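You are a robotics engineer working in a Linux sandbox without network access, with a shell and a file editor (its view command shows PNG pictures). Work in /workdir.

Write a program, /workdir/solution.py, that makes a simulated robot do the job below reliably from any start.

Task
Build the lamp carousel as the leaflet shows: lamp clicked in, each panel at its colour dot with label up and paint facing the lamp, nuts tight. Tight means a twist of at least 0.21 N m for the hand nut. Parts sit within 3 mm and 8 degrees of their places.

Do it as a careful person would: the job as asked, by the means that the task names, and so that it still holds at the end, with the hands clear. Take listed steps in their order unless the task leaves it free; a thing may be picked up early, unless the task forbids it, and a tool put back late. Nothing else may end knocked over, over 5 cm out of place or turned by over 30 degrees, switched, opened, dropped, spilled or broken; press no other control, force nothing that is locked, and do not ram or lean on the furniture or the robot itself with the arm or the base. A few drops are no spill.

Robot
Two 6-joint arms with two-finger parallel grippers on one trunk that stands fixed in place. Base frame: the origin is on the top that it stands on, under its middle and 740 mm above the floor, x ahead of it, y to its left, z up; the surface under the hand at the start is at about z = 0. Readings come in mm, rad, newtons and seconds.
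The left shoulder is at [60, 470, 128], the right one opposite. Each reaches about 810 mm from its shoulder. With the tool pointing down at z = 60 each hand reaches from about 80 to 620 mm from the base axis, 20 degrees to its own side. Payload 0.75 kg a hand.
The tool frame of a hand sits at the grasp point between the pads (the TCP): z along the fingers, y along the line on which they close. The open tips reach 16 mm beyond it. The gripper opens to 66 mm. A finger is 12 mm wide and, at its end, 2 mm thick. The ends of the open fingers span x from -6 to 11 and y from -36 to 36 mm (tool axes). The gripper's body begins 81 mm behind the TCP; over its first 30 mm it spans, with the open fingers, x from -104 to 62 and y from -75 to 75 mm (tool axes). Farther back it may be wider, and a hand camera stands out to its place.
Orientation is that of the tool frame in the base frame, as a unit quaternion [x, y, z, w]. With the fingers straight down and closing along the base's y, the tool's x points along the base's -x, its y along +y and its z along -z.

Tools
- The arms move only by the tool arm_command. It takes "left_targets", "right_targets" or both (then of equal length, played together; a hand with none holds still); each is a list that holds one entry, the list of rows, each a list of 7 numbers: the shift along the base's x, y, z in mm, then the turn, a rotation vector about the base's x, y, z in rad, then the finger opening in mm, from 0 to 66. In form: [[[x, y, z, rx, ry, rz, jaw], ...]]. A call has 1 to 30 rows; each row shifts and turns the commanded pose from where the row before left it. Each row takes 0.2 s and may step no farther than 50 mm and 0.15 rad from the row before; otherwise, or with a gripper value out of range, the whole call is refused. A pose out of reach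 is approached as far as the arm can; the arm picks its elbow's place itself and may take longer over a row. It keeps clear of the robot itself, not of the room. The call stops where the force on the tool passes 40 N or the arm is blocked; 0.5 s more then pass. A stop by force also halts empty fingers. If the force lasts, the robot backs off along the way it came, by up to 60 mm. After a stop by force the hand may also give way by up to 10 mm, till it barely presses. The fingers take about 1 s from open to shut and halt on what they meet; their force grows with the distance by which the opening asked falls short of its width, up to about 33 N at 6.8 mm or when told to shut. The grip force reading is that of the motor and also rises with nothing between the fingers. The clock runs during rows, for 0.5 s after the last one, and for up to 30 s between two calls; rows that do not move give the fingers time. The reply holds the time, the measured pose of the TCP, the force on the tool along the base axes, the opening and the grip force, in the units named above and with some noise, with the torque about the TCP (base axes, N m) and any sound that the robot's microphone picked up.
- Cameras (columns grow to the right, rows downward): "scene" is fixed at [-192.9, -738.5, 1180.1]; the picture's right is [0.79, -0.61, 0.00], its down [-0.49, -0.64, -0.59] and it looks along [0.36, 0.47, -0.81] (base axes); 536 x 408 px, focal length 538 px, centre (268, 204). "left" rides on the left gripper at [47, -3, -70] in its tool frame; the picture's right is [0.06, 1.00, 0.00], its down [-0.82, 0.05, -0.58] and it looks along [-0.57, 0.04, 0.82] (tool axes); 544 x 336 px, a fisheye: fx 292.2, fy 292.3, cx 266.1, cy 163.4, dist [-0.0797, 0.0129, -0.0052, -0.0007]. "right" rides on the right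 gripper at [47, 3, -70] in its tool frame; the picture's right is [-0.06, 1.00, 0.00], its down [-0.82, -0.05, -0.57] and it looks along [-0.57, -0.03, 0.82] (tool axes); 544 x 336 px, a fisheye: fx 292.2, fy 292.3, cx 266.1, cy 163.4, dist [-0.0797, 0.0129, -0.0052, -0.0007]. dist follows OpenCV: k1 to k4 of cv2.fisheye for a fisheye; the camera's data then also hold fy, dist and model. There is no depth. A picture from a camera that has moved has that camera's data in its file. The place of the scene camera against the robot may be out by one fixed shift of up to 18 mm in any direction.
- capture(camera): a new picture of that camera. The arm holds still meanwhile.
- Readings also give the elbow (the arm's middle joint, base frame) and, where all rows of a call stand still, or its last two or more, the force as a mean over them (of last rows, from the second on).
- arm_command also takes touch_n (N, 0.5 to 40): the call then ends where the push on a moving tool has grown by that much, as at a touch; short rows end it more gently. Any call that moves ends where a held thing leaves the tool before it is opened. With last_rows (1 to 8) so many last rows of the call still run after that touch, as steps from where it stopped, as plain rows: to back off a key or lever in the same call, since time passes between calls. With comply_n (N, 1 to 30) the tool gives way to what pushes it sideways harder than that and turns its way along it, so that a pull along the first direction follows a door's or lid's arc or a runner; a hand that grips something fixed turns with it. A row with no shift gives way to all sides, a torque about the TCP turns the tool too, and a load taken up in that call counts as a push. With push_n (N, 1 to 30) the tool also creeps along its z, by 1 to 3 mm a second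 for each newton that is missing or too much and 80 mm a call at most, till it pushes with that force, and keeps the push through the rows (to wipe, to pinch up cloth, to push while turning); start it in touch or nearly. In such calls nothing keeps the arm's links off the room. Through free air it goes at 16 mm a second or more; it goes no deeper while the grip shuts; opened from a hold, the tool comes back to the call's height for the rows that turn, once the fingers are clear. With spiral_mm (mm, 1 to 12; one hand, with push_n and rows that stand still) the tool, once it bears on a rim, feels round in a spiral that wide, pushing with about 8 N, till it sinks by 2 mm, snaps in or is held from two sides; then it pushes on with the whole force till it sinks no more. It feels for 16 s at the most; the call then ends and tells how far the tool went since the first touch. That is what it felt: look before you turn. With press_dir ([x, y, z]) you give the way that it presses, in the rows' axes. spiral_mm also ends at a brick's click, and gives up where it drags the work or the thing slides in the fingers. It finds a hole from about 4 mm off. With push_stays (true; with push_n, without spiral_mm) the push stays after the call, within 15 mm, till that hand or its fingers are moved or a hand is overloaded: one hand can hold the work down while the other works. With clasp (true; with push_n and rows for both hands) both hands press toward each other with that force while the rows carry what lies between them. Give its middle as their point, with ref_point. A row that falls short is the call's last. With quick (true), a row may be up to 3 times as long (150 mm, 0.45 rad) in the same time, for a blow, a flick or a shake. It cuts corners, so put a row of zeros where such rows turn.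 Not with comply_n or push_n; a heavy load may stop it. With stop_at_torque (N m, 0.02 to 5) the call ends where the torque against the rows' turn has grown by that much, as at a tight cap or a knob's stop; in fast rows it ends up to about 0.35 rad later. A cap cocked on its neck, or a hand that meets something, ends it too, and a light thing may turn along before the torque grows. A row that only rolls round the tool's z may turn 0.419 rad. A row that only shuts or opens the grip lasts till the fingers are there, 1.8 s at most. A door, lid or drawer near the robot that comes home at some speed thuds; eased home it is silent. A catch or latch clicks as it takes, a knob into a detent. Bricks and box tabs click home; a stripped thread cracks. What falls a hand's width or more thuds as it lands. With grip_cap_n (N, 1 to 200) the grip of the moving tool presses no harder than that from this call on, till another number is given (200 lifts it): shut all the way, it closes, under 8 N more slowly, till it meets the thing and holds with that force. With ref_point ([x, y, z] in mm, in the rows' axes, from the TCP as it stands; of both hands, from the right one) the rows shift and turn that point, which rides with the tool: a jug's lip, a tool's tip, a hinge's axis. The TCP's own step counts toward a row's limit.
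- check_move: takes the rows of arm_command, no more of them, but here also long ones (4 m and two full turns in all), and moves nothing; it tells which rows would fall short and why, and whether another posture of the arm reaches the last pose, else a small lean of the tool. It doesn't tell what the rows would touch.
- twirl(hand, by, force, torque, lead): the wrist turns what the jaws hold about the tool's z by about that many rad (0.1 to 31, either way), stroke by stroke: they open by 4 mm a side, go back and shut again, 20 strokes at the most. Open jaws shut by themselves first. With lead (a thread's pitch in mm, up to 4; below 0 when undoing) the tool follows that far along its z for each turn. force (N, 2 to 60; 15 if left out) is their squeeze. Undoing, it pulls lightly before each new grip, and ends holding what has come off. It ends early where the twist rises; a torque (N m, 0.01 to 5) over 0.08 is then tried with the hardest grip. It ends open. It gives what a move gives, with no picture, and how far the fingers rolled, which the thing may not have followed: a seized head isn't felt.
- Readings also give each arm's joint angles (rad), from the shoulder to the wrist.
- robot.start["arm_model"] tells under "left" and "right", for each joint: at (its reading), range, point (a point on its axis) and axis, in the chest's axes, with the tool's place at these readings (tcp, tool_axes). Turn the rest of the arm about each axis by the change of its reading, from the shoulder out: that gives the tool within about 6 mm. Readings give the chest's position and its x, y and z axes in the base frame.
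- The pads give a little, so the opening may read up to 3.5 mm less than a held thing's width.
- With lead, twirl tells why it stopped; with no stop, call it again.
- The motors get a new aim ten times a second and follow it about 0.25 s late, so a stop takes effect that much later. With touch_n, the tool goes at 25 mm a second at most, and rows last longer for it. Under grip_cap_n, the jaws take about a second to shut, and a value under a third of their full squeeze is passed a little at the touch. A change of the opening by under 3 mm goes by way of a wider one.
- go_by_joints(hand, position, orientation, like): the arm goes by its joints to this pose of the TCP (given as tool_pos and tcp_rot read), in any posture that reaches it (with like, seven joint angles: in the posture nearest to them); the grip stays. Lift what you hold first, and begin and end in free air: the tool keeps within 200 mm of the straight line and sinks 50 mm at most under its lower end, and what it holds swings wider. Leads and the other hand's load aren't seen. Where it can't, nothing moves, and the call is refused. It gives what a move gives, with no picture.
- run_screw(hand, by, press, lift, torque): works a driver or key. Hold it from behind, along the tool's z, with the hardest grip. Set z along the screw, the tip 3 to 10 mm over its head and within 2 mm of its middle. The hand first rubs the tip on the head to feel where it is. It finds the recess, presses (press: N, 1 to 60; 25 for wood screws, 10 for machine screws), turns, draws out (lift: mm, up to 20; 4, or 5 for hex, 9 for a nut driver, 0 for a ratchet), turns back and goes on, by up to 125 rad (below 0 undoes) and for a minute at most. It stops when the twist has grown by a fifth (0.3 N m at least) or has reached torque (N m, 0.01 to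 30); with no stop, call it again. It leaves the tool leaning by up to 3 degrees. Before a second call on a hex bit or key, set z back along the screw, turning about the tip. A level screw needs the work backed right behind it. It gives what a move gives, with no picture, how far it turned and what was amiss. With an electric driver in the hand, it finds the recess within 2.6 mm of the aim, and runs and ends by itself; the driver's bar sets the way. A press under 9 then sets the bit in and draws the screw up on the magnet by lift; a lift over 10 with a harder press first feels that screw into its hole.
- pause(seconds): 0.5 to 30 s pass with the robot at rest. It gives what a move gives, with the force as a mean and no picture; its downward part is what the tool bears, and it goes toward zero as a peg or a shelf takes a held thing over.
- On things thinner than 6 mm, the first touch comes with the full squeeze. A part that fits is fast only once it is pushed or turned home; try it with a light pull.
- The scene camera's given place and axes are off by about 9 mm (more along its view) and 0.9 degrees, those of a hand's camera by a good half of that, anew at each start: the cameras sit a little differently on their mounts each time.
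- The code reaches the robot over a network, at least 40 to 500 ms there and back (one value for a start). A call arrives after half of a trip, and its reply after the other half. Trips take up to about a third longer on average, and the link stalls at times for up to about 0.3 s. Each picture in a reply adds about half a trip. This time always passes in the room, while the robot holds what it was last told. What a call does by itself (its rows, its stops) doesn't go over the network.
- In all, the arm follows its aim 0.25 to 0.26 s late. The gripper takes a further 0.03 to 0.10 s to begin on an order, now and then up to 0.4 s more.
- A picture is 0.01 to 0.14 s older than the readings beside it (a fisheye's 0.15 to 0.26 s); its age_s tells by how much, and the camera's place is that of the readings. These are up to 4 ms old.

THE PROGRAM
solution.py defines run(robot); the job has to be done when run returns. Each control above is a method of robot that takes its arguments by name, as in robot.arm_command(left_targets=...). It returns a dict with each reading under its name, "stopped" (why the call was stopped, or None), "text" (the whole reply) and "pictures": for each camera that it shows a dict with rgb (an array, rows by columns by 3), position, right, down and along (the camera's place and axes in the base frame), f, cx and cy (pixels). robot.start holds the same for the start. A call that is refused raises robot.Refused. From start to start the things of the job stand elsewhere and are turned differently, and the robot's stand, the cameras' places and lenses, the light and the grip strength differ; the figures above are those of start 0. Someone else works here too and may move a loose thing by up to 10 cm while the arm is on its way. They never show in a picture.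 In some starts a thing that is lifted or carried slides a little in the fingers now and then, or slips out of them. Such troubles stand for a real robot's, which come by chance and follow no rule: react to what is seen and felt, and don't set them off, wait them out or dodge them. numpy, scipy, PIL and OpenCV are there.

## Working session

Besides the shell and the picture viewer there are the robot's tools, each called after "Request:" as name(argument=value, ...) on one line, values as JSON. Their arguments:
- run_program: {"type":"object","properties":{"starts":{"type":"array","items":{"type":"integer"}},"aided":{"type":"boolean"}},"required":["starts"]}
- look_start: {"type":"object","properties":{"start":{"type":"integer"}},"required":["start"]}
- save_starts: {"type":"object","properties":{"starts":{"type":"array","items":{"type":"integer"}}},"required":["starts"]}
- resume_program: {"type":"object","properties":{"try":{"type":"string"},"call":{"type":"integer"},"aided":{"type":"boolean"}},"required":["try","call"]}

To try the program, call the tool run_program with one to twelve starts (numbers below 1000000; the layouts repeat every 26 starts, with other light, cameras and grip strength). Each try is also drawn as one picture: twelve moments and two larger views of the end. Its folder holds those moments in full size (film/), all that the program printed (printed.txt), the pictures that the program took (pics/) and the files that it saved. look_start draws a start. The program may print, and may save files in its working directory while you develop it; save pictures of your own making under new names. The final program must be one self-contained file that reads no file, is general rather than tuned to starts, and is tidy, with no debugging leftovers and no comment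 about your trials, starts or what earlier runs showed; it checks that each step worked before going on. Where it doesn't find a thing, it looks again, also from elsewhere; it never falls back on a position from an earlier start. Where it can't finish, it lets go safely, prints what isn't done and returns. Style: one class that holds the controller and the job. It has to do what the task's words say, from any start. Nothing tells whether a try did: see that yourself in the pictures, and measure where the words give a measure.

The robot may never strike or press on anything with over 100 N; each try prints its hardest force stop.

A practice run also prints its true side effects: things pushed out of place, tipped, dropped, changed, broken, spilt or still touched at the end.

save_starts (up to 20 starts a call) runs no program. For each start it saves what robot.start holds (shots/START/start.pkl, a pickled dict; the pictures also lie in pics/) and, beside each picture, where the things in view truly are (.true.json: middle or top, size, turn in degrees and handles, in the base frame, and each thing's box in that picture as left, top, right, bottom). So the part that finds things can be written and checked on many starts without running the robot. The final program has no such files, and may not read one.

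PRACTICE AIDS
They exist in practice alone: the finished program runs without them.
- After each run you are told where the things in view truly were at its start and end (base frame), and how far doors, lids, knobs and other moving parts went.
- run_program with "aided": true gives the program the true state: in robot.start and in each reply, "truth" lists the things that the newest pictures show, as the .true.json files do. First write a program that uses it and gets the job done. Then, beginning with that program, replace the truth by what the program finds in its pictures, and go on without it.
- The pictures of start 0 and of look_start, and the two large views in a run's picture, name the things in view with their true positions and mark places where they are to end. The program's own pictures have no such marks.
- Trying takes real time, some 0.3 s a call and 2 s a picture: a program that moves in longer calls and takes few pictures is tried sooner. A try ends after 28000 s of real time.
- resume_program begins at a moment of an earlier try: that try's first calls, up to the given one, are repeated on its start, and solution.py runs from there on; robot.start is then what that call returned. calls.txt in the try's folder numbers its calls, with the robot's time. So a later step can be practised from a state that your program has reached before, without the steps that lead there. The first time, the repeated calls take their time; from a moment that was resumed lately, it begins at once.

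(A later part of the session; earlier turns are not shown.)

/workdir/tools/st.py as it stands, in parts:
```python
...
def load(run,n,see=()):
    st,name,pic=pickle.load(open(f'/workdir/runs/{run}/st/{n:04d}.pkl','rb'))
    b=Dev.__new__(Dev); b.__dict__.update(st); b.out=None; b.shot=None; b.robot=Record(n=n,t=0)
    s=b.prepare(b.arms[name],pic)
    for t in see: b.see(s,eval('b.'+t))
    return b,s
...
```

Request:
run_program(starts=[117,118,119,120,121,122,123,124,125,126,127,128])

```text
start 117: the program ran to its end; ended at 1903 s after 880 calls; force stops 0; side effects: none; picture: runs/025_start117/film.png
truly, at the start (base frame, mm): carousel base middle [284.0, 42.0, 77.0], turned -88.0 degrees; red exposure panel middle [199.0, 315.0, 68.0], turned -65.0 degrees; yellow exposure panel middle [104.0, 339.0, 68.0], turned -65.0 degrees; blue exposure panel middle [157.0, 227.0, 68.0], turned -65.0 degrees; orange exposure panel middle [225.0, 259.0, 68.0], turned -65.0 degrees; green exposure panel middle [134.0, 285.0, 68.0], turned -65.0 degrees; purple exposure panel middle [172.0, 371.0, 68.0], turned -65.0 degrees; narrow filter tube middle [273.0, -315.0, 57.0], turned 42.0 degrees; wide filter tube middle [446.0, -17.0, 57.0], turned -163.0 degrees; filter lid middle [318.0, -388.0, 9.0], turned -50.0 degrees; spacer tube middle [434.0, -170.0, 67.0], turned -104.0 degrees; spacer tube middle [421.0, -220.0, 67.0], turned -104.0 degrees; spacer tube middle [408.0, -271.0, 67.0], turned -104.0 degrees; top ring middle [425.0, 336.0, 17.0], turned -94.0 degrees; xenon lamp middle [447.0, -120.0, 69.0], turned -104.0 degrees; hand nut middle [82.0, -77.0, 8.0], turned 93.0 degrees
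truly, at the end (base frame, mm): carousel base middle [283.0, 40.0, 77.0], turned -90.0 degrees; red exposure panel middle [324.0, -31.0, 76.0], turned -150.0 degrees; yellow exposure panel middle [361.0, 40.0, 76.0], turned -90.0 degrees; blue exposure panel middle [322.0, 108.0, 76.0], turned -30.0 degrees; orange exposure panel middle [242.0, 111.0, 76.0], turned 30.0 degrees; green exposure panel middle [205.0, 40.0, 76.0], turned 90.0 degrees; purple exposure panel middle [243.0, -27.0, 76.0], turned 150.0 degrees; wide filter tube middle [283.0, 41.0, 73.0], turned -177.0 degrees; filter lid middle [283.0, 41.0, 132.0], turned -36.0 degrees; spacer tube middle [364.0, 86.0, 77.0], turned 11.0 degrees; spacer tube middle [203.0, 87.0, 77.0], turned -45.0 degrees; spacer tube middle [283.0, -52.0, 77.0], turned -149.0 degrees; top ring middle [283.0, 40.0, 141.0], turned -90.0 degrees; xenon lamp middle [283.0, 40.0, 79.0], turned -90.0 degrees; hand nut middle [364.0, 86.0, 152.0], turned 103.0 degrees; hand nut middle [203.0, 87.0, 152.0], turned 39.0 degrees
The carousel is built.
left to do [] calls 880 cpu 194

start 118: the program ran to its end; ended at 1613 s after 879 calls; force stops 0; side effects: none; picture: runs/025_start118/film.png
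truly, at the start (base frame, mm): carousel base middle [287.0, -61.0, 77.0], turned -86.0 degrees; red exposure panel middle [213.0, 221.0, 68.0], turned -60.0 degrees; yellow exposure panel middle [116.0, 237.0, 68.0], turned -60.0 degrees; blue exposure panel middle [177.0, 130.0, 68.0], turned -60.0 degrees; orange exposure panel middle [244.0, 167.0, 68.0], turned -60.0 degrees; green exposure panel middle [150.0, 186.0, 68.0], turned -60.0 degrees; purple exposure panel middle [182.0, 275.0, 68.0], turned -60.0 degrees; narrow filter tube middle [259.0, -503.0, 57.0], turned -62.0 degrees; wide filter tube middle [471.0, -444.0, 57.0], turned -123.0 degrees; filter lid middle [179.0, -298.0, 9.0], turned -10.0 degrees; spacer tube middle [387.0, -271.0, 67.0], turned -86.0 degrees; spacer tube middle [391.0, -323.0, 67.0], turned -86.0 degrees; spacer tube middle [395.0, -375.0, 67.0], turned -86.0 degrees; top ring middle [439.0, 222.0, 17.0], turned -80.0 degrees; xenon lamp middle [384.0, -219.0, 69.0], turned -86.0 degrees; hand nut middle [102.0, -166.0, 8.0], turned -23.0 degrees
truly, at the end (base frame, mm): carousel base middle [289.0, -64.0, 77.0], turned -89.0 degrees; red exposure panel middle [332.0, -134.0, 76.0], turned -149.0 degrees; yellow exposure panel middle [367.0, -62.0, 76.0], turned -89.0 degrees; blue exposure panel middle [326.0, 4.0, 76.0], turned -28.0 degrees; orange exposure panel middle [248.0, 2.0, 76.0], turned 31.0 degrees; green exposure panel middle [211.0, -66.0, 76.0], turned 92.0 degrees; purple exposure panel middle [251.0, -133.0, 76.0], turned 151.0 degrees; wide filter tube middle [288.0, -64.0, 73.0], turned -61.0 degrees; filter lid middle [288.0, -64.0, 132.0], turned -69.0 degrees; spacer tube middle [291.0, -157.0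, 77.0], turned -115.0 degrees; spacer tube middle [368.0, -15.0, 77.0], turned 24.0 degrees; spacer tube middle [207.0, -19.0, 77.0], turned -34.0 degrees; top ring middle [289.0, -64.0, 141.0], turned 151.0 degrees; xenon lamp middle [289.0, -64.0, 79.0], turned -59.0 degrees; hand nut middle [368.0, -16.0, 152.0], turned -65.0 degrees; hand nut middle [207.0, -20.0, 152.0], turned -68.0 degrees
The carousel is built.
left to do [] calls 879 cpu 182

start 119: the program ran to its end; ended at 1841 s after 917 calls; force stops 0; side effects: none; picture: runs/025_start119/film.png
truly, at the start (base frame, mm): carousel base middle [346.0, -65.0, 77.0], turned 172.0 degrees; red exposure panel middle [295.0, 198.0, 68.0], turned -96.0 degrees; yellow exposure panel middle [226.0, 267.0, 68.0], turned -96.0 degrees; blue exposure panel middle [213.0, 144.0, 68.0], turned -96.0 degrees; orange exposure panel middle [289.0, 136.0, 68.0], turned -96.0 degrees; green exposure panel middle [223.0, 205.0, 68.0], turned -96.0 degrees; purple exposure panel middle [301.0, 260.0, 68.0], turned -96.0 degrees; narrow filter tube middle [221.0, -449.0, 57.0], turned -77.0 degrees; wide filter tube middle [248.0, -379.0, 57.0], turned 96.0 degrees; filter lid middle [444.0, -342.0, 9.0], turned 32.0 degrees; spacer tube middle [335.0, -332.0, 67.0], turned -76.0 degrees; spacer tube middle [347.0, -382.0, 67.0], turned -76.0 degrees; spacer tube middle [360.0, -433.0, 67.0], turned -76.0 degrees; top ring middle [496.0, 228.0, 17.0], turned -95.0 degrees; xenon lamp middle [323.0, -281.0, 69.0], turned -76.0 degrees; hand nut middle [258.0, -234.0, 8.0], turned 83.0 degrees
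truly, at the end (base frame, mm): carousel base middle [346.0, -64.0, 77.0], turned 174.0 degrees; red exposure panel middle [274.0, -94.0, 76.0], turned 114.0 degrees; yellow exposure panel middle [338.0, -141.0, 76.0], turned 174.0 degrees; orange exposure panel middle [417.0, -32.0, 76.0], turned -66.0 degrees; green exposure panel middle [355.0, 18.0, 76.0], turned -6.0 degrees; purple exposure panel middle [280.0, -15.0, 76.0], turned 54.0 degrees; wide filter tube middle [346.0, -63.0, 73.0], turned 120.0 degrees; filter lid middle [347.0, -63.0, 132.0], turned 56.0 degrees; spacer tube middle [401.0, 12.0, 77.0], turned -43.0 degrees; spacer tube middle [254.0, -53.0, 77.0], turned -97.0 degrees; spacer tube middle [384.0, -148.0, 77.0], turned 39.0 degrees; top ring middle [346.0, -64.0, 141.0], turned 174.0 degrees; hand nut middle [254.0, -53.0, 152.0], turned 115.0 degrees; hand nut middle [401.0, 11.0, 152.0], turned 29.0 degrees; hand nut middle [384.0, -149.0, 152.0], turned 102.0 degrees; lamp stand middle [336.0, -358.0, 20.0], turned -76.0 degrees
The carousel is built.
left to do [] calls 917 cpu 190

start 120: the program ran to its end; ended at 2076 s after 940 calls; force stops 0; side effects: none; picture: runs/025_start120/film.png
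truly, at the start (base frame, mm): carousel base middle [322.0, -15.0, 77.0], turned -83.0 degrees; red exposure panel middle [271.0, 290.0, 68.0], turned -91.0 degrees; yellow exposure panel middle [197.0, 354.0, 68.0], turned -91.0 degrees; blue exposure panel middle [194.0, 230.0, 68.0], turned -91.0 degrees; orange exposure panel middle [270.0, 228.0, 68.0], turned -91.0 degrees; green exposure panel middle [200.0, 292.0, 68.0], turned -91.0 degrees; purple exposure panel middle [273.0, 352.0, 68.0], turned -91.0 degrees; narrow filter tube middle [161.0, -5.0, 57.0], turned -157.0 degrees; wide filter tube middle [61.0, -286.0, 57.0], turned -83.0 degrees; filter lid middle [390.0, -418.0, 9.0], turned 85.0 degrees; spacer tube middle [370.0, -229.0, 67.0], turned -90.0 degrees; spacer tube middle [370.0, -281.0, 67.0], turned -90.0 degrees; spacer tube middle [370.0, -333.0, 67.0], turned -90.0 degrees; top ring middle [469.0, 299.0, 17.0], turned -110.0 degrees; xenon lamp middle [370.0, -177.0, 69.0], turned -90.0 degrees; hand nut middle [157.0, -129.0, 8.0], turned 173.0 degrees
truly, at the end (base frame, mm): carousel base middle [319.0, -14.0, 77.0], turned -84.0 degrees; red exposure panel middle [365.0, -78.0, 76.0], turned -144.0 degrees; yellow exposure panel middle [397.0, -6.0, 76.0], turned -84.0 degrees; blue exposure panel middle [351.0, 57.0, 76.0], turned -24.0 degrees; orange exposure panel middle [273.0, 49.0, 76.0], turned 36.0 degrees; green exposure panel middle [242.0, -22.0, 76.0], turned 96.0 degrees; purple exposure panel middle [287.0, -86.0, 76.0], turned 156.0 degrees; wide filter tube middle [319.0, -14.0, 73.0], turned -121.0 degrees; filter lid middle [319.0, -14.0, 132.0], turned -165.0 degrees; spacer tube middle [234.0, 23.0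, 77.0], turned -27.0 degrees; spacer tube middle [395.0, 39.0, 77.0], turned -46.0 degrees; spacer tube middle [328.0, -107.0, 77.0], turned -120.0 degrees; top ring middle [318.0, -15.0, 141.0], turned 156.0 degrees; hand nut middle [395.0, 40.0, 152.0], turned 176.0 degrees; hand nut middle [235.0, 24.0, 152.0], turned 144.0 degrees; hand nut middle [328.0, -107.0, 152.0], turned -125.0 degrees
Trying again: the left arm has no free way.
The carousel is built.
left to do [] calls 940 cpu 210

start 121: the program ran to its end; ended at 1809 s after 933 calls; force stops 0; side effects: none; picture: runs/025_start121/film.png
truly, at the start (base frame, mm): carousel base middle [304.0, -8.0, 77.0], turned -91.0 degrees; red exposure panel middle [265.0, 242.0, 68.0], turned -68.0 degrees; yellow exposure panel middle [171.0, 271.0, 68.0], turned -68.0 degrees; blue exposure panel middle [217.0, 156.0, 68.0], turned -68.0 degrees; orange exposure panel middle [288.0, 184.0, 68.0], turned -68.0 degrees; green exposure panel middle [198.0, 215.0, 68.0], turned -68.0 degrees; purple exposure panel middle [241.0, 299.0, 68.0], turned -68.0 degrees; narrow filter tube middle [147.0, -71.0, 57.0], turned 73.0 degrees; wide filter tube middle [31.0, -197.0, 57.0], turned -42.0 degrees; filter lid middle [165.0, -222.0, 9.0], turned -63.0 degrees; spacer tube middle [387.0, -236.0, 67.0], turned -93.0 degrees; spacer tube middle [384.0, -288.0, 67.0], turned -93.0 degrees; spacer tube middle [381.0, -339.0, 67.0], turned -93.0 degrees; top ring middle [478.0, 291.0, 17.0], turned -92.0 degrees; xenon lamp middle [390.0, -184.0, 69.0], turned -93.0 degrees; hand nut middle [280.0, -193.0, 8.0], turned 121.0 degrees
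truly, at the end (base frame, mm): carousel base middle [301.0, -6.0, 77.0], turned -94.0 degrees; red exposure panel middle [335.0, -76.0, 76.0], turned -154.0 degrees; yellow exposure panel middle [379.0, -11.0, 76.0], turned -94.0 degrees; blue exposure panel middle [344.0, 59.0, 76.0], turned -34.0 degrees; orange exposure panel middle [266.0, 64.0, 76.0], turned 26.0 degrees; green exposure panel middle [223.0, -1.0, 76.0], turned 86.0 degrees; purple exposure panel middle [257.0, -70.0, 76.0], turned 146.0 degrees; wide filter tube middle [301.0, -6.0, 73.0], turned -74.0 degrees; filter lid middle [301.0, -6.0, 132.0], turned -96.0 degrees; spacer tube middle [295.0, -98.0, 77.0], turned -117.0 degrees; spacer tube middle [384.0, 36.0, 77.0], turned -2.0 degrees; spacer tube middle [224.0, 47.0, 77.0], turned -39.0 degrees; top ring middle [301.0, -5.0, 141.0], turned -94.0 degrees; xenon lamp middle [301.0, -6.0, 79.0], turned -78.0 degrees; hand nut middle [384.0, 35.0, 152.0], turned 168.0 degrees; hand nut middle [224.0, 46.0, 152.0], turned -35.0 degrees
Trying again: the right arm stopped: stopped in row 8 (right hand): the held thing left the tool; the commanded pose is now the measured one.
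Trying again: the right arm stopped: stopped in row 1 (right hand): the held thing left the tool; the commanded pose is now the measured one.
The carousel is built.
left to do [] calls 933 cpu 210

start 122: the program ran to its end; ended at 1843 s after 917 calls; force stops 0; side effects: none; picture: runs/025_start122/film.png
truly, at the start (base frame, mm): carousel base middle [281.0, -7.0, 77.0], turned -87.0 degrees; red exposure panel middle [275.0, 272.0, 68.0], turned -101.0 degrees; yellow exposure panel middle [212.0, 348.0, 68.0], turned -101.0 degrees; blue exposure panel middle [188.0, 226.0, 68.0], turned -101.0 degrees; orange exposure panel middle [263.0, 211.0, 68.0], turned -101.0 degrees; green exposure panel middle [204.0, 286.0, 68.0], turned -101.0 degrees; purple exposure panel middle [287.0, 333.0, 68.0], turned -101.0 degrees; narrow filter tube middle [259.0, -168.0, 57.0], turned -73.0 degrees; wide filter tube middle [140.0, -353.0, 57.0], turned -88.0 degrees; filter lid middle [442.0, -330.0, 9.0], turned -163.0 degrees; spacer tube middle [348.0, -234.0, 67.0], turned -84.0 degrees; spacer tube middle [353.0, -286.0, 67.0], turned -84.0 degrees; spacer tube middle [358.0, -338.0, 67.0], turned -84.0 degrees; top ring middle [477.0, 280.0, 17.0], turned -89.0 degrees; xenon lamp middle [343.0, -183.0, 69.0], turned -84.0 degrees; hand nut middle [95.0, -187.0, 8.0], turned 69.0 degrees
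truly, at the end (base frame, mm): carousel base middle [282.0, -12.0, 77.0], turned -88.0 degrees; red exposure panel middle [323.0, -78.0, 76.0], turned -147.0 degrees; yellow exposure panel middle [360.0, -9.0, 76.0], turned -87.0 degrees; blue exposure panel middle [317.0, 54.0, 76.0], turned -28.0 degrees; orange exposure panel middle [240.0, 54.0, 76.0], turned 33.0 degrees; green exposure panel middle [204.0, -15.0, 76.0], turned 92.0 degrees; purple exposure panel middle [245.0, -81.0, 76.0], turned 152.0 degrees; wide filter tube middle [283.0, -12.0, 73.0], turned 138.0 degrees; filter lid middle [282.0, -12.0, 132.0], turned -102.0 degrees; spacer tube middle [200.0, 33.0, 77.0], turned -34.0 degrees; spacer tube middle [361.0, 38.0, 77.0], turned 3.0 degrees; spacer tube middle [285.0, -104.0, 77.0], turned -107.0 degrees; top ring middle [282.0, -11.0, 141.0], turned -88.0 degrees; xenon lamp middle [282.0, -12.0, 79.0], turned -73.0 degrees; hand nut middle [361.0, 37.0, 152.0], turned 126.0 degrees; hand nut middle [285.0, -105.0, 152.0], turned 168.0 degrees
Trying again: the purple panel has slipped out.
Trying again: the nut isn't where it was.
The carousel is built.
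left to do [] calls 917 cpu 231

start 123: the program ran to its end; ended at 1498 s after 772 calls; force stops 0; side effects: none; picture: runs/025_start123/film.png
truly, at the start (base frame, mm): carousel base middle [268.0, -12.0, 77.0], turned -94.0 degrees; red exposure panel middle [218.0, 250.0, 68.0], turned -90.0 degrees; yellow exposure panel middle [142.0, 312.0, 68.0], turned -90.0 degrees; blue exposure panel middle [141.0, 188.0, 68.0], turned -90.0 degrees; orange exposure panel middle [217.0, 188.0, 68.0], turned -90.0 degrees; green exposure panel middle [146.0, 250.0, 68.0], turned -90.0 degrees; purple exposure panel middle [218.0, 312.0, 68.0], turned -90.0 degrees; narrow filter tube middle [484.0, -446.0, 57.0], turned 37.0 degrees; wide filter tube middle [95.0, -324.0, 57.0], turned 179.0 degrees; filter lid middle [331.0, -194.0, 9.0], turned -64.0 degrees; spacer tube middle [428.0, -240.0, 67.0], turned -91.0 degrees; spacer tube middle [427.0, -292.0, 67.0], turned -91.0 degrees; spacer tube middle [426.0, -344.0, 67.0], turned -91.0 degrees; top ring middle [438.0, 272.0, 17.0], turned -87.0 degrees; xenon lamp middle [429.0, -188.0, 69.0], turned -91.0 degrees; hand nut middle [260.0, -181.0, 8.0], turned -149.0 degrees
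truly, at the end (base frame, mm): carousel base middle [280.0, -10.0, 77.0], turned -105.0 degrees; red exposure panel middle [299.0, -81.0, 76.0], turned -165.0 degrees; yellow exposure panel middle [355.0, -29.0, 76.0], turned -105.0 degrees; orange exposure panel middle [258.0, 69.0, 76.0], turned 15.0 degrees; green exposure panel middle [201.0, 11.0, 76.0], turned 75.0 degrees; purple exposure panel middle [225.0, -65.0, 76.0], turned 136.0 degrees; wide filter tube middle [280.0, -11.0, 73.0], turned -77.0 degrees; filter lid middle [280.0, -10.0, 132.0], turned -77.0 degrees; spacer tube middle [256.0, -99.0, 77.0], turned -131.0 degrees; spacer tube middle [215.0, 56.0, 77.0], turned -50.0 degrees; top ring middle [280.0, -10.0, 141.0], turned -105.0 degrees; hand nut middle [260.0, -181.0, 8.0], turned -149.0 degrees; hand nut middle [370.0, 14.0, 152.0], turned 81.0 degrees; hand nut middle [215.0, -278.0, 8.0], turned -112.0 degrees; panel holder middle [181.0, 253.0, 12.0], turned -90.0 degrees; lamp stand middle [425.0, -267.0, 20.0], turned -92.0 degrees
Trying again: the left arm stopped: stopped in row 2 (left hand): the held thing left the tool; the commanded pose is now the measured one.
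Trying again: the left arm stopped: stopped in row 2 (left hand): the held thing left the tool; the commanded pose is now the measured one.
Stopped: lost sight of the base. Not done: nut, nut, nut.
left to do ['nut', 'nut', 'nut'] calls 772 cpu 245

start 124: the program ran to its end; ended at 1712 s after 882 calls; force stops 0; side effects: none; picture: runs/025_start124/film.png
truly, at the start (base frame, mm): carousel base middle [322.0, -19.0, 77.0], turned -86.0 degrees; red exposure panel middle [287.0, 283.0, 68.0], turned -80.0 degrees; yellow exposure panel middle [202.0, 331.0, 68.0], turned -80.0 degrees; blue exposure panel middle [223.0, 209.0, 68.0], turned -80.0 degrees; orange exposure panel middle [298.0, 222.0, 68.0], turned -80.0 degrees; green exposure panel middle [216.0, 271.0, 68.0], turned -80.0 degrees; purple exposure panel middle [277.0, 344.0, 68.0], turned -80.0 degrees; narrow filter tube middle [-6.0, -270.0, 57.0], turned -57.0 degrees; wide filter tube middle [267.0, -292.0, 57.0], turned -151.0 degrees; filter lid middle [133.0, -74.0, 9.0], turned 30.0 degrees; spacer tube middle [398.0, -260.0, 67.0], turned -101.0 degrees; spacer tube middle [388.0, -311.0, 67.0], turned -101.0 degrees; spacer tube middle [378.0, -362.0, 67.0], turned -101.0 degrees; top ring middle [494.0, 295.0, 17.0], turned -109.0 degrees; xenon lamp middle [408.0, -209.0, 69.0], turned -101.0 degrees; hand nut middle [207.0, -188.0, 8.0], turned 109.0 degrees
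truly, at the end (base frame, mm): carousel base middle [321.0, -22.0, 77.0], turned -85.0 degrees; red exposure panel middle [365.0, -86.0, 76.0], turned -145.0 degrees; blue exposure panel middle [355.0, 49.0, 76.0], turned -25.0 degrees; orange exposure panel middle [277.0, 42.0, 76.0], turned 35.0 degrees; green exposure panel middle [243.0, -28.0, 76.0], turned 95.0 degrees; purple exposure panel middle [287.0, -92.0, 76.0], turned 154.0 degrees; wide filter tube middle [322.0, -21.0, 73.0], turned -131.0 degrees; filter lid middle [321.0, -21.0, 132.0], turned 20.0 degrees; spacer tube middle [398.0, 31.0, 77.0], turned -13.0 degrees; spacer tube middle [329.0, -114.0, 77.0], turned -121.0 degrees; spacer tube middle [237.0, 19.0, 77.0], turned -30.0 degrees; top ring middle [321.0, -22.0, 141.0], turned 155.0 degrees; xenon lamp middle [321.0, -22.0, 79.0], turned -71.0 degrees; hand nut middle [328.0, -115.0, 152.0], turned 27.0 degrees; hand nut middle [398.0, 31.0, 152.0], turned 160.0 degrees; hand nut middle [237.0, 18.0, 152.0], turned 157.0 degrees
Trying again: the left arm has no free way.
The carousel is built.
left to do [] calls 882 cpu 232

start 125: the program ran to its end; ended at 2547 s after 1152 calls; force stops 0; side effects: none; picture: runs/025_start125/film.png
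truly, at the start (base frame, mm): carousel base middle [285.0, 0.0, 77.0], turned -90.0 degrees; red exposure panel middle [253.0, 253.0, 68.0], turned -82.0 degrees; yellow exposure panel middle [170.0, 305.0, 68.0], turned -82.0 degrees; blue exposure panel middle [186.0, 182.0, 68.0], turned -82.0 degrees; orange exposure panel middle [261.0, 192.0, 68.0], turned -82.0 degrees; green exposure panel middle [182.0, 244.0, 68.0], turned -82.0 degrees; purple exposure panel middle [245.0, 315.0, 68.0], turned -82.0 degrees; narrow filter tube middle [439.0, -84.0, 57.0], turned 126.0 degrees; wide filter tube middle [232.0, -297.0, 57.0], turned 166.0 degrees; filter lid middle [361.0, -439.0, 9.0], turned 81.0 degrees; spacer tube middle [387.0, -244.0, 67.0], turned -70.0 degrees; spacer tube middle [405.0, -293.0, 67.0], turned -70.0 degrees; spacer tube middle [423.0, -342.0, 67.0], turned -70.0 degrees; top ring middle [451.0, 279.0, 17.0], turned -89.0 degrees; xenon lamp middle [369.0, -196.0, 69.0], turned -70.0 degrees; hand nut middle [86.0, -54.0, 8.0], turned -165.0 degrees
truly, at the end (base frame, mm): carousel base middle [290.0, 5.0, 77.0], turned -93.0 degrees; red exposure panel middle [327.0, -68.0, 76.0], turned -153.0 degrees; yellow exposure panel middle [372.0, 0.0, 76.0], turned -93.0 degrees; blue exposure panel middle [330.0, 68.0, 76.0], turned -33.0 degrees; orange exposure panel middle [255.0, 75.0, 76.0], turned 27.0 degrees; green exposure panel middle [209.0, 10.0, 76.0], turned 87.0 degrees; purple exposure panel middle [248.0, -60.0, 76.0], turned 147.0 degrees; wide filter tube middle [290.0, 6.0, 73.0], turned 177.0 degrees; filter lid middle [290.0, 6.0, 132.0], turned 164.0 degrees; spacer tube middle [374.0, 47.0, 77.0], turned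 34.0 degrees; spacer tube middle [213.0, 57.0, 77.0], turned -18.0 degrees; spacer tube middle [286.0, -87.0, 77.0], turned -107.0 degrees; top ring middle [291.0, 6.0, 141.0], turned -93.0 degrees; hand nut middle [373.0, 47.0, 152.0], turned 168.0 degrees; hand nut middle [213.0, 57.0, 152.0], turned 4.0 degrees; hand nut middle [285.0, -87.0, 152.0], turned -104.0 degrees
Trying again: the spacer doesn't go in.
The carousel is built.
left to do [] calls 1152 cpu 232

start 126: the program ran to its end; ended at 1666 s after 913 calls; force stops 0; side effects: none; picture: runs/025_start126/film.png
truly, at the start (base frame, mm): carousel base middle [263.0, -20.0, 77.0], turned 88.0 degrees; red exposure panel middle [174.0, 292.0, 68.0], turned -58.0 degrees; yellow exposure panel middle [77.0, 305.0, 68.0], turned -58.0 degrees; orange exposure panel middle [207.0, 240.0, 68.0], turned -58.0 degrees; green exposure panel middle [113.0, 254.0, 68.0], turned -58.0 degrees; purple exposure panel middle [141.0, 345.0, 68.0], turned -58.0 degrees; narrow filter tube middle [385.0, -186.0, 57.0], turned -101.0 degrees; wide filter tube middle [183.0, -403.0, 57.0], turned 68.0 degrees; filter lid middle [395.0, -339.0, 9.0], turned 175.0 degrees; spacer tube middle [294.0, -274.0, 67.0], turned -90.0 degrees; spacer tube middle [294.0, -326.0, 67.0], turned -90.0 degrees; spacer tube middle [294.0, -378.0, 67.0], turned -90.0 degrees; top ring middle [467.0, 277.0, 17.0], turned -99.0 degrees; xenon lamp middle [294.0, -222.0, 69.0], turned -90.0 degrees; hand nut middle [206.0, -226.0, 8.0], turned 97.0 degrees; hand nut middle [89.0, -174.0, 8.0], turned -15.0 degrees
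truly, at the end (base frame, mm): carousel base middle [264.0, -18.0, 77.0], turned 89.0 degrees; red exposure panel middle [224.0, 53.0, 76.0], turned 29.0 degrees; yellow exposure panel middle [186.0, -17.0, 76.0], turned 90.0 degrees; blue exposure panel middle [224.0, -85.0, 76.0], turned 149.0 degrees; orange exposure panel middle [301.0, -87.0, 76.0], turned -150.0 degrees; green exposure panel middle [342.0, -19.0, 76.0], turned -91.0 degrees; wide filter tube middle [264.0, -18.0, 73.0], turned -23.0 degrees; filter lid middle [264.0, -18.0, 132.0], turned 174.0 degrees; spacer tube middle [183.0, -63.0, 77.0], turned -106.0 degrees; spacer tube middle [344.0, -66.0, 77.0], turned -65.0 degrees; spacer tube middle [266.0, 74.0, 77.0], turned -113.0 degrees; top ring middle [264.0, -19.0, 141.0], turned -151.0 degrees; hand nut middle [344.0, -66.0, 152.0], turned 74.0 degrees; hand nut middle [265.0, 75.0, 152.0], turned -12.0 degrees; hand nut middle [183.0, -64.0, 152.0], turned 151.0 degrees; lamp stand middle [290.0, -302.0, 20.0], turned -91.0 degrees
The carousel is built.
left to do [] calls 913 cpu 198

start 127: the program ran to its end; ended at 1738 s after 886 calls; force stops 0; side effects: none; picture: runs/025_start127/film.png
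truly, at the start (base frame, mm): carousel base middle [249.0, -20.0, 77.0], turned -86.0 degrees; red exposure panel middle [237.0, 273.0, 68.0], turned -95.0 degrees; yellow exposure panel middle [166.0, 341.0, 68.0], turned -95.0 degrees; blue exposure panel middle [155.0, 218.0, 68.0], turned -95.0 degrees; orange exposure panel middle [231.0, 211.0, 68.0], turned -95.0 degrees; green exposure panel middle [165.0, 279.0, 68.0], turned -95.0 degrees; purple exposure panel middle [242.0, 334.0, 68.0], turned -95.0 degrees; narrow filter tube middle [444.0, -347.0, 57.0], turned 150.0 degrees; wide filter tube middle [452.0, -97.0, 57.0], turned 65.0 degrees; filter lid middle [86.0, -190.0, 9.0], turned -109.0 degrees; spacer tube middle [368.0, -236.0, 67.0], turned -86.0 degrees; spacer tube middle [372.0, -288.0, 67.0], turned -86.0 degrees; spacer tube middle [376.0, -340.0, 67.0], turned -86.0 degrees; top ring middle [447.0, 316.0, 17.0], turned -91.0 degrees; xenon lamp middle [364.0, -184.0, 69.0], turned -86.0 degrees; hand nut middle [225.0, -177.0, 8.0], turned -64.0 degrees
truly, at the end (base frame, mm): carousel base middle [249.0, -20.0, 77.0], turned -86.0 degrees; red exposure panel middle [292.0, -85.0, 76.0], turned -146.0 degrees; yellow exposure panel middle [331.0, -15.0, 76.0], turned -86.0 degrees; blue exposure panel middle [283.0, 50.0, 76.0], turned -26.0 degrees; orange exposure panel middle [203.0, 48.0, 76.0], turned 34.0 degrees; green exposure panel middle [171.0, -25.0, 76.0], turned 94.0 degrees; purple exposure panel middle [214.0, -90.0, 76.0], turned 153.0 degrees; wide filter tube middle [249.0, -20.0, 73.0], turned 83.0 degrees; filter lid middle [249.0, -20.0, 132.0], turned -149.0 degrees; spacer tube middle [255.0, -113.0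, 77.0], turned -18.0 degrees; spacer tube middle [327.0, 31.0, 77.0], turned 19.0 degrees; spacer tube middle [166.0, 22.0, 77.0], turned -33.0 degrees; top ring middle [249.0, -21.0, 141.0], turned 154.0 degrees; xenon lamp middle [249.0, -20.0, 79.0], turned -71.0 degrees; hand nut middle [255.0, -113.0, 152.0], turned 96.0 degrees; hand nut middle [327.0, 31.0, 152.0], turned -36.0 degrees
Trying again: the base isn't where it was.
The carousel is built.
left to do [] calls 886 cpu 205

start 128: the program ran to its end; ended at 2300 s after 1367 calls; force stops 0; side effects: none; picture: runs/025_start128/film.png
truly, at the start (base frame, mm): carousel base middle [285.0, -100.0, 77.0], turned -90.0 degrees; red exposure panel middle [276.0, 156.0, 68.0], turned -100.0 degrees; yellow exposure panel middle [212.0, 230.0, 68.0], turned -100.0 degrees; blue exposure panel middle [191.0, 108.0, 68.0], turned -100.0 degrees; orange exposure panel middle [265.0, 95.0, 68.0], turned -100.0 degrees; green exposure panel middle [205.0, 168.0, 68.0], turned -100.0 degrees; purple exposure panel middle [287.0, 217.0, 68.0], turned -100.0 degrees; narrow filter tube middle [231.0, -534.0, 57.0], turned 9.0 degrees; wide filter tube middle [445.0, -229.0, 57.0], turned -79.0 degrees; filter lid middle [444.0, -339.0, 9.0], turned -18.0 degrees; spacer tube middle [333.0, -339.0, 67.0], turned -87.0 degrees; spacer tube middle [335.0, -391.0, 67.0], turned -87.0 degrees; spacer tube middle [338.0, -443.0, 67.0], turned -87.0 degrees; top ring middle [470.0, 220.0, 17.0], turned -108.0 degrees; xenon lamp middle [330.0, -288.0, 69.0], turned -87.0 degrees; hand nut middle [116.0, -246.0, 8.0], turned -129.0 degrees
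truly, at the end (base frame, mm): carousel base middle [286.0, -106.0, 77.0], turned -93.0 degrees; red exposure panel middle [322.0, -174.0, 76.0], turned -153.0 degrees; yellow exposure panel middle [364.0, -109.0, 76.0], turned -93.0 degrees; blue exposure panel middle [328.0, -40.0, 76.0], turned -32.0 degrees; orange exposure panel middle [250.0, -36.0, 76.0], turned 27.0 degrees; green exposure panel middle [212.0, -102.0, 76.0], turned 87.0 degrees; purple exposure panel middle [244.0, -172.0, 76.0], turned 148.0 degrees; wide filter tube middle [286.0, -106.0, 73.0], turned -50.0 degrees; filter lid middle [286.0, -106.0, 132.0], turned 25.0 degrees; spacer tube middle [282.0, -198.0, 77.0], turned -112.0 degrees; spacer tube middle [207.0, -55.0, 77.0], turned -51.0 degrees; spacer tube middle [369.0, -63.0, 77.0], turned 15.0 degrees; top ring middle [286.0, -106.0, 141.0], turned -92.0 degrees; xenon lamp middle [286.0, -106.0, 79.0], turned -62.0 degrees; hand nut middle [208.0, -56.0, 152.0], turned -170.0 degrees; hand nut middle [282.0, -199.0, 152.0], turned -167.0 degrees
Trying again: the yellow panel doesn't go in.
Trying again: the purple panel doesn't go in.
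Trying again: the purple panel doesn't go in.
The carousel is built.
left to do [] calls 1367 cpu 234
```

```bash
cd /workdir; ls runs/025_start117 ; python3 - <<'E'
import json,glob
f=sorted(glob.glob('/workdir/shots/*/pics/*scene.true.json'))[0]; print(f)
d=json.load(open(f)); d=d['things'] if isinstance(d,dict) else d
for t in d:
    if 'panel' in t['name'] or 'base' in t['name']: print({k:v for k,v in t.items() if k!='box'})
E
cat runs/025_start117/printed.txt; grep -h "TRUE .*panel" runs/02[0-4]_start*/dev.txt | tail -20 | cut -c1-200
```

```text
calls.txt
dev.txt
film
film.png
fr.pkl
log.pkl
ov
pics
printed.txt
solution.py
st
start.pkl
/workdir/shots/0/pics/000_scene.true.json
{'name': 'carousel base', 'centre': [191.0, -5.0, 77.0], 'size': [216.0, 216.0, 153.0], 'yaw': -92.0, 'tilt': 0, 'foot_top_z': [0.0, 153.0]}
{'name': 'red exposure panel', 'centre': [89.0, 270.0, 68.0], 'size': [50.0, 3.0, 120.0], 'yaw': -57.0, 'tilt': 2, 'foot_top_z': [8.0, 128.0]}
{'name': 'yellow exposure panel', 'centre': [-9.0, 280.0, 68.0], 'size': [50.0, 3.0, 120.0], 'yaw': -57.0, 'tilt': 2, 'foot_top_z': [8.0, 128.0]}
{'name': 'blue exposure panel', 'centre': [59.0, 176.0, 68.0], 'size': [50.0, 3.0, 120.0], 'yaw': -57.0, 'tilt': 2, 'foot_top_z': [8.0, 128.0]}
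{'name': 'orange exposure panel', 'centre': [123.0, 218.0, 68.0], 'size': [50.0, 3.0, 120.0], 'yaw': -57.0, 'tilt': 2, 'foot_top_z': [8.0, 128.0]}
{'name': 'green exposure panel', 'centre': [29.0, 230.0, 68.0], 'size': [50.0, 3.0, 120.0], 'yaw': -57.0, 'tilt': 2, 'foot_top_z': [8.0, 128.0]}
{'name': 'purple exposure panel', 'centre': [55.0, 321.0, 68.0], 'size': [50.0, 3.0, 120.0], 'yaw': -57.0, 'tilt': 2, 'foot_top_z': [8.0, 128.0]}
The carousel is built.
left to do [] calls 880 cpu 194
[171 483s cpu125] TRUE yellow panel [([218.0, 300.0, 68.0], -85.0, 4)] est [214.7 289.9   6.1]
[201 539s cpu132] TRUE yellow panel [([362.0, -8.0, 76.0], -87.0, 0)] est [353.9 -19.1  16.3]
[253 693s cpu174] TRUE red panel [([300.0, 245.0, 68.0], -85.0, 2)] est [303.6 173.8   8.8]
[376 994s cpu207] TRUE red panel [([305.0, 247.0, 68.0], -85.0, 4)] est [235.1  45.2  16.2]
[424 1080s cpu213] TRUE red panel [([305.0, 247.0, 68.0], -85.0, 4)] est [317.1 -87.8  15.6]
[78 227s cpu69] TRUE blue panel [([129.0, 104.0, 21.0], 42.0, 74)] est [160.9  61.   37.5]
[188 495s cpu135] TRUE blue panel [([162.0, 53.0, 34.0], -69.0, 90)] est [100.8  31.6  34.1]
[243 610s cpu148] TRUE blue panel [([173.0, 79.0, 76.0], 58.0, 3)] est [165.3  80.8  16.6]
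[74 222s cpu71] TRUE blue panel [([174.0, 126.0, 2.0], -31.0, 90)] est [144.   78.7   2.1]
[76 243s cpu74] TRUE blue panel [([322.0, 64.0, 76.0], -30.0, 4)] est [318.9  63.9  15.9]
[110 296s cpu79] TRUE blue panel [([324.0, 68.0, 76.0], -30.0, 0)] est [319.7  63.9  15.9]
[278 789s cpu227] TRUE yellow panel [([114.0, 313.0, 68.0], -68.0, 4)] est [115.2 311.4   7.8]
[312 852s cpu232] TRUE yellow panel [([363.0, 1.0, 76.0], -90.0, 0)] est [357.4  -4.6  16.8]
[71 234s cpu73] TRUE blue panel [([226.0, 182.0, 57.0], -99.0, 37)] est [187.6 188.7   9.3]
[140 380s cpu86] TRUE blue panel [([324.0, 68.0, 76.0], -31.0, 0)] est [321.9  71.   16.2]
[190 531s cpu133] TRUE yellow panel [([200.0, 312.0, 71.0], -99.0, 8)] est [198.9 320.   10.4]
[219 579s cpu138] TRUE yellow panel [([361.0, 1.0, 76.0], -90.0, 2)] est [361.6   3.3  16.2]
[273 750s cpu180] TRUE red panel [([268.0, 247.0, 68.0], -99.0, 0)] est [263.  243.8   8.5]
[314 867s cpu196] TRUE red panel [([205.0, 0.0, 76.0], 90.0, 2)] est [205.3   2.4  16.2]
[343 919s cpu201] TRUE red panel [([326.0, -69.0, 76.0], -150.0, 2)] est [323.  -64.   16.3]
```

View /workdir/runs/025_start117/film.png

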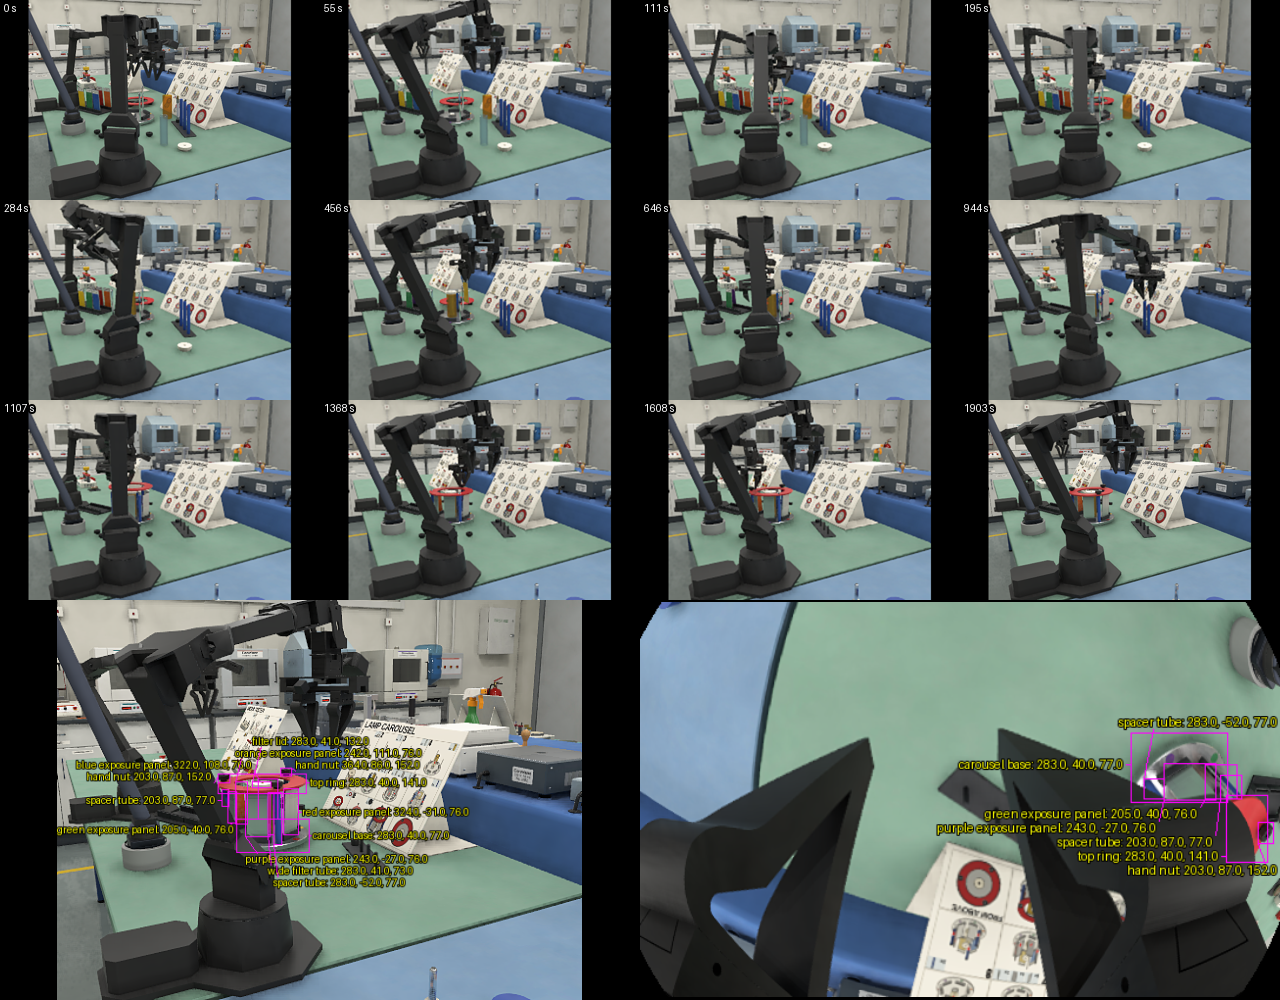

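```bash
cd /workdir; for s in 117 121 128; do stat -c '%y %n' runs/025_start$s/start.pkl runs/025_start$s/log.pkl; done; for s in 117 118 119 120 121 122 123 124 125 126 127 128; do echo "--- $s"; grep -A1 -E "\] left [0-9]" runs/025_start$s/dev.txt | grep -B1 "TRUE .*panel" | grep -v '^--' | paste - - | sed -E 's/\[([0-9]+) [^]]*\] left/\1/; s/\[[0-9]+ [0-9]+s cpu[0-9]+\] TRUE//; s/panel.*//' | tr -s ' \t' ' '; done
```

```text
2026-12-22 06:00:56.740863252 +0000 runs/025_start117/start.pkl
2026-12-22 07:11:23.613080963 +0000 runs/025_start117/log.pkl
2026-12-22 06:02:23.846109272 +0000 runs/025_start121/start.pkl
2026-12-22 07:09:52.373076264 +0000 runs/025_start121/log.pkl
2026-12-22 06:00:56.046788015 +0000 runs/025_start128/start.pkl
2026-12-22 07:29:50.421137971 +0000 runs/025_start128/log.pkl
--- 117
207 0 [-0.64 -0.36 0.51 -0.6 -1.14 -0. ] blue 
235 0 [ 0.24 0.03 -0.15 0.22 2.16 0.57] yellow 
264 0 [ 0.19 -0.15 -0.48 0.08 1.73 -0.27] red 
294 0 [ 0.16 0.82 -0.23 -0.61 2.74 0.1 ] red 
327 0 [ 0.36 0.03 0.22 0.38 2.22 -0.15] orange 
355 0 [ 0.03 0.02 -0.13 -0.38 0.15 -0.14] green 
387 0 [-0.75 0.22 5.34 1.24 -2.06 -0.14] purple 
388 1 [ 0.63 3.56 5.09 1.82 -2.21 -0.37] purple 
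394 3 [ 2.9 3.43 -0.17 0.35 -2.18 -1.89] purple 
--- 118
207 0 [ 0.09 -0.37 -0.07 -0.26 1.49 -0.04] blue 
298 0 [-0.15 0.36 -0.04 0.81 -1.04 -0.19] yellow 
330 0 [-0.18 -0.26 0.27 -0.36 -0.19 -0.12] red 
359 0 [0.09 0.37 0.13 0.45 1.37 0.06] red 
393 0 [-0.01 -0.65 0.37 0.6 0.31 -1.07] orange 
427 0 [-0.49 -0.26 -0.06 0.03 -0.03 0.74] green 
457 0 [ 0.12 -0.39 -0.06 -0.36 0.18 0.67] purple 
--- 119
200 0 [ 0.11 0.44 0.31 -0.27 -2.82 -0.05] blue 
233 0 [ 0.19 0.1 0.56 -0.57 2.79 0.76] yellow 
260 0 [-0.11 0.01 0.19 -0.34 0.44 -0.63] yellow 
293 0 [-0.12 0.1 -0.28 0.32 -0.17 0.91] red 
324 1 [-0.35 0.07 -0.06 -0.09 0.24 1.81] orange 
359 0 [ 0.14 -0.35 -0.61 0.63 0.13 0.8 ] green 
386 0 [-0.11 -0.06 -0.38 -0.04 0. 0.06] purple 
--- 120
220 0 [ 0.11 -0.06 0.17 -0.19 -0.01 -0.03] blue 
255 0 [ 0.27 -0.01 -0.43 0.43 0.17 -0.28] yellow 
290 0 [-0.03 -0.1 -0.05 -0.23 0.57 1.46] red 
319 0 [ 0.46 0.34 -0.01 -0.11 1.52 -0.19] red 
350 0 [ 0.23 0.28 0.2 -0.19 0.04 0.38] orange 
430 0 [ 0.06 -0.12 -0.41 -0.49 0.25 0.11] green 
464 0 [ 0.11 -0.11 0.35 -0.06 0.23 0.31] purple 
--- 121
198 0 [0.2 0.24 0.02 0.08 1.04 0.33] blue 
231 0 [ 0.22 -0. 0.02 -0.24 1.13 0.22] yellow 
265 0 [-0.15 0.04 0.09 -0.09 0.22 -0.46] red 
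296 0 [ 0.55 0.29 -0.34 -0.1 0.05 0.26] red 
328 0 [ 0.24 0.05 0.23 -0.54 0.01 0.03] orange 
356 0 [-0.33 0.26 -0.15 -0.19 0.08 0. ] green 
384 0 [-0.13 0.23 -0.32 -0.21 0.64 0.99] purple 
--- 122
202 0 [ 0.26 -0.06 -0.23 -0.05 -3.11 0.13] blue 
234 0 [-0.29 0.47 -0.01 0.54 0.55 0.74] yellow 
270 0 [-0.26 0.27 -0.71 -0.19 0.27 0.78] red 
300 0 [-0.24 -0.08 -0.04 0.43 0.22 0.84] red 
334 0 [ 0.41 -0.36 -0.26 0.88 0.54 0.34] orange 
365 0 [-0.13 0.26 -0.03 -0.28 0.66 0.8 ] green 
445 0 [-0.06 0.18 0.12 -0.42 2.01 0.08] purple 
--- 123
213 0 [-0.51 -0.13 0.51 -0.23 -0.94 0.53] blue 
245 0 [ 0.09 0.32 0.01 0.41 -0.5 -0.34] yellow 
278 0 [-0.41 -0.01 0.28 -0.1 -0.05 0.02] red 
307 1 [ 0.18 0.26 -0.33 0.5 -0.07 -0.48] red 
336 0 [ 0.12 -0.46 0.55 0.36 3.82 -1.01] orange 
369 0 [ 0.09 -0.1 -0.08 0.18 2.39 0.21] green 
405 0 [ 0.18 -0.15 0.17 -0.28 0.13 -0.3 ] purple 
--- 124
192 0 [ 0.26 -0.47 -0.07 0.3 1.63 -0.86] blue 
264 0 [ 0.09 -0.4 -0.04 -0.73 2.33 0.22] yellow 
291 0 [ 0.91 0.11 1.01 -0.07 -1.9 1.15] yellow 
323 0 [ 0.37 -0.24 -0.04 0.27 -2.56 -0.73] red 
352 0 [ 0.46 0.41 -0.53 -0.47 0.16 -0.17] red 
380 0 [-0.09 -0.41 -0.18 -0.55 -0.21 -0.27] orange 
406 0 [ 0.16 -0.03 -0.61 -0.02 -0.02 -0.56] green 
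439 0 [ 0.02 0.06 -0.16 -0.48 0.68 -0.64] purple 
--- 125
245 0 [-0.01 0.12 0.26 -0.69 -1.89 -0.67] blue 
276 0 [-0.01 0.76 0.19 0.67 1.37 0.6 ] yellow 
308 0 [-0.09 0.01 0.07 0.17 1.49 0.48] red 
336 0 [ 0.19 0.05 0.52 -0.1 2.92 -0.14] red 
367 0 [ 0.57 -0.22 -0.46 0.36 0.38 -0.06] orange 
396 0 [ 0.12 -0.16 -0.31 0.14 2.32 0.84] green 
430 0 [-0.16 0.11 0.88 0.52 -0.69 0.36] purple 
--- 126
240 0 [-0.17 -0.09 0.01 0.33 0.11 -1.02] blue 
272 0 [-0.18 0.11 -0.73 0.03 -0.25 0.4 ] yellow 
301 0 [ 0.15 -0.4 -0. 0.48 1.96 0.11] red 
332 0 [ 0.27 0.51 -0.12 -0.33 3.68 -0.14] orange 
361 0 [-0.26 -0.58 0.66 0.33 0.17 -1.56] orange 
392 0 [-1.16 -0.97 -0.77 -0.83 -0.46 -2.82] green 
426 0 [-0.04 -0.01 0.21 -0.78 -3.15 0.01] purple 
--- 127
192 0 [-0.51 -0.23 0.12 0.2 -0.28 -0.21] blue 
249 0 [-0.1 0.05 1.23 -0.62 1.04 -2.41] yellow 
285 0 [ 0.18 -0.14 -0.14 -0.47 -3. -0.5 ] red 
313 0 [-0.34 0.09 -0.19 -0.34 -0.5 0.03] red 
342 0 [ 0.14 0. 0.27 -0.63 2.53 -0.21] orange 
371 0 [ 0.59 0.47 2.4 -2.78 1.97 2.27] green 
406 0 [-0.02 -0.27 -0.34 -0.14 -0.3 0.21] purple 
--- 128
202 0 [-0.14 -0.32 0.32 0.16 0.01 0.18] blue 
478 0 [ 1.31 0.11 0.72 -0.03 -0.27 -2.49] yellow 
509 0 [ 0.23 -0.1 -0.37 -0.23 0.21 -0.11] red 
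543 0 [ 0.61 -0.5 -0.27 0.48 0.31 0.48] orange 
575 0 [-0.11 -0.04 -0.6 0.1 -2.24 1.35] green 
925 1 [-0.06 0.02 0.09 -0.2 -0.22 0.46] purple 
```

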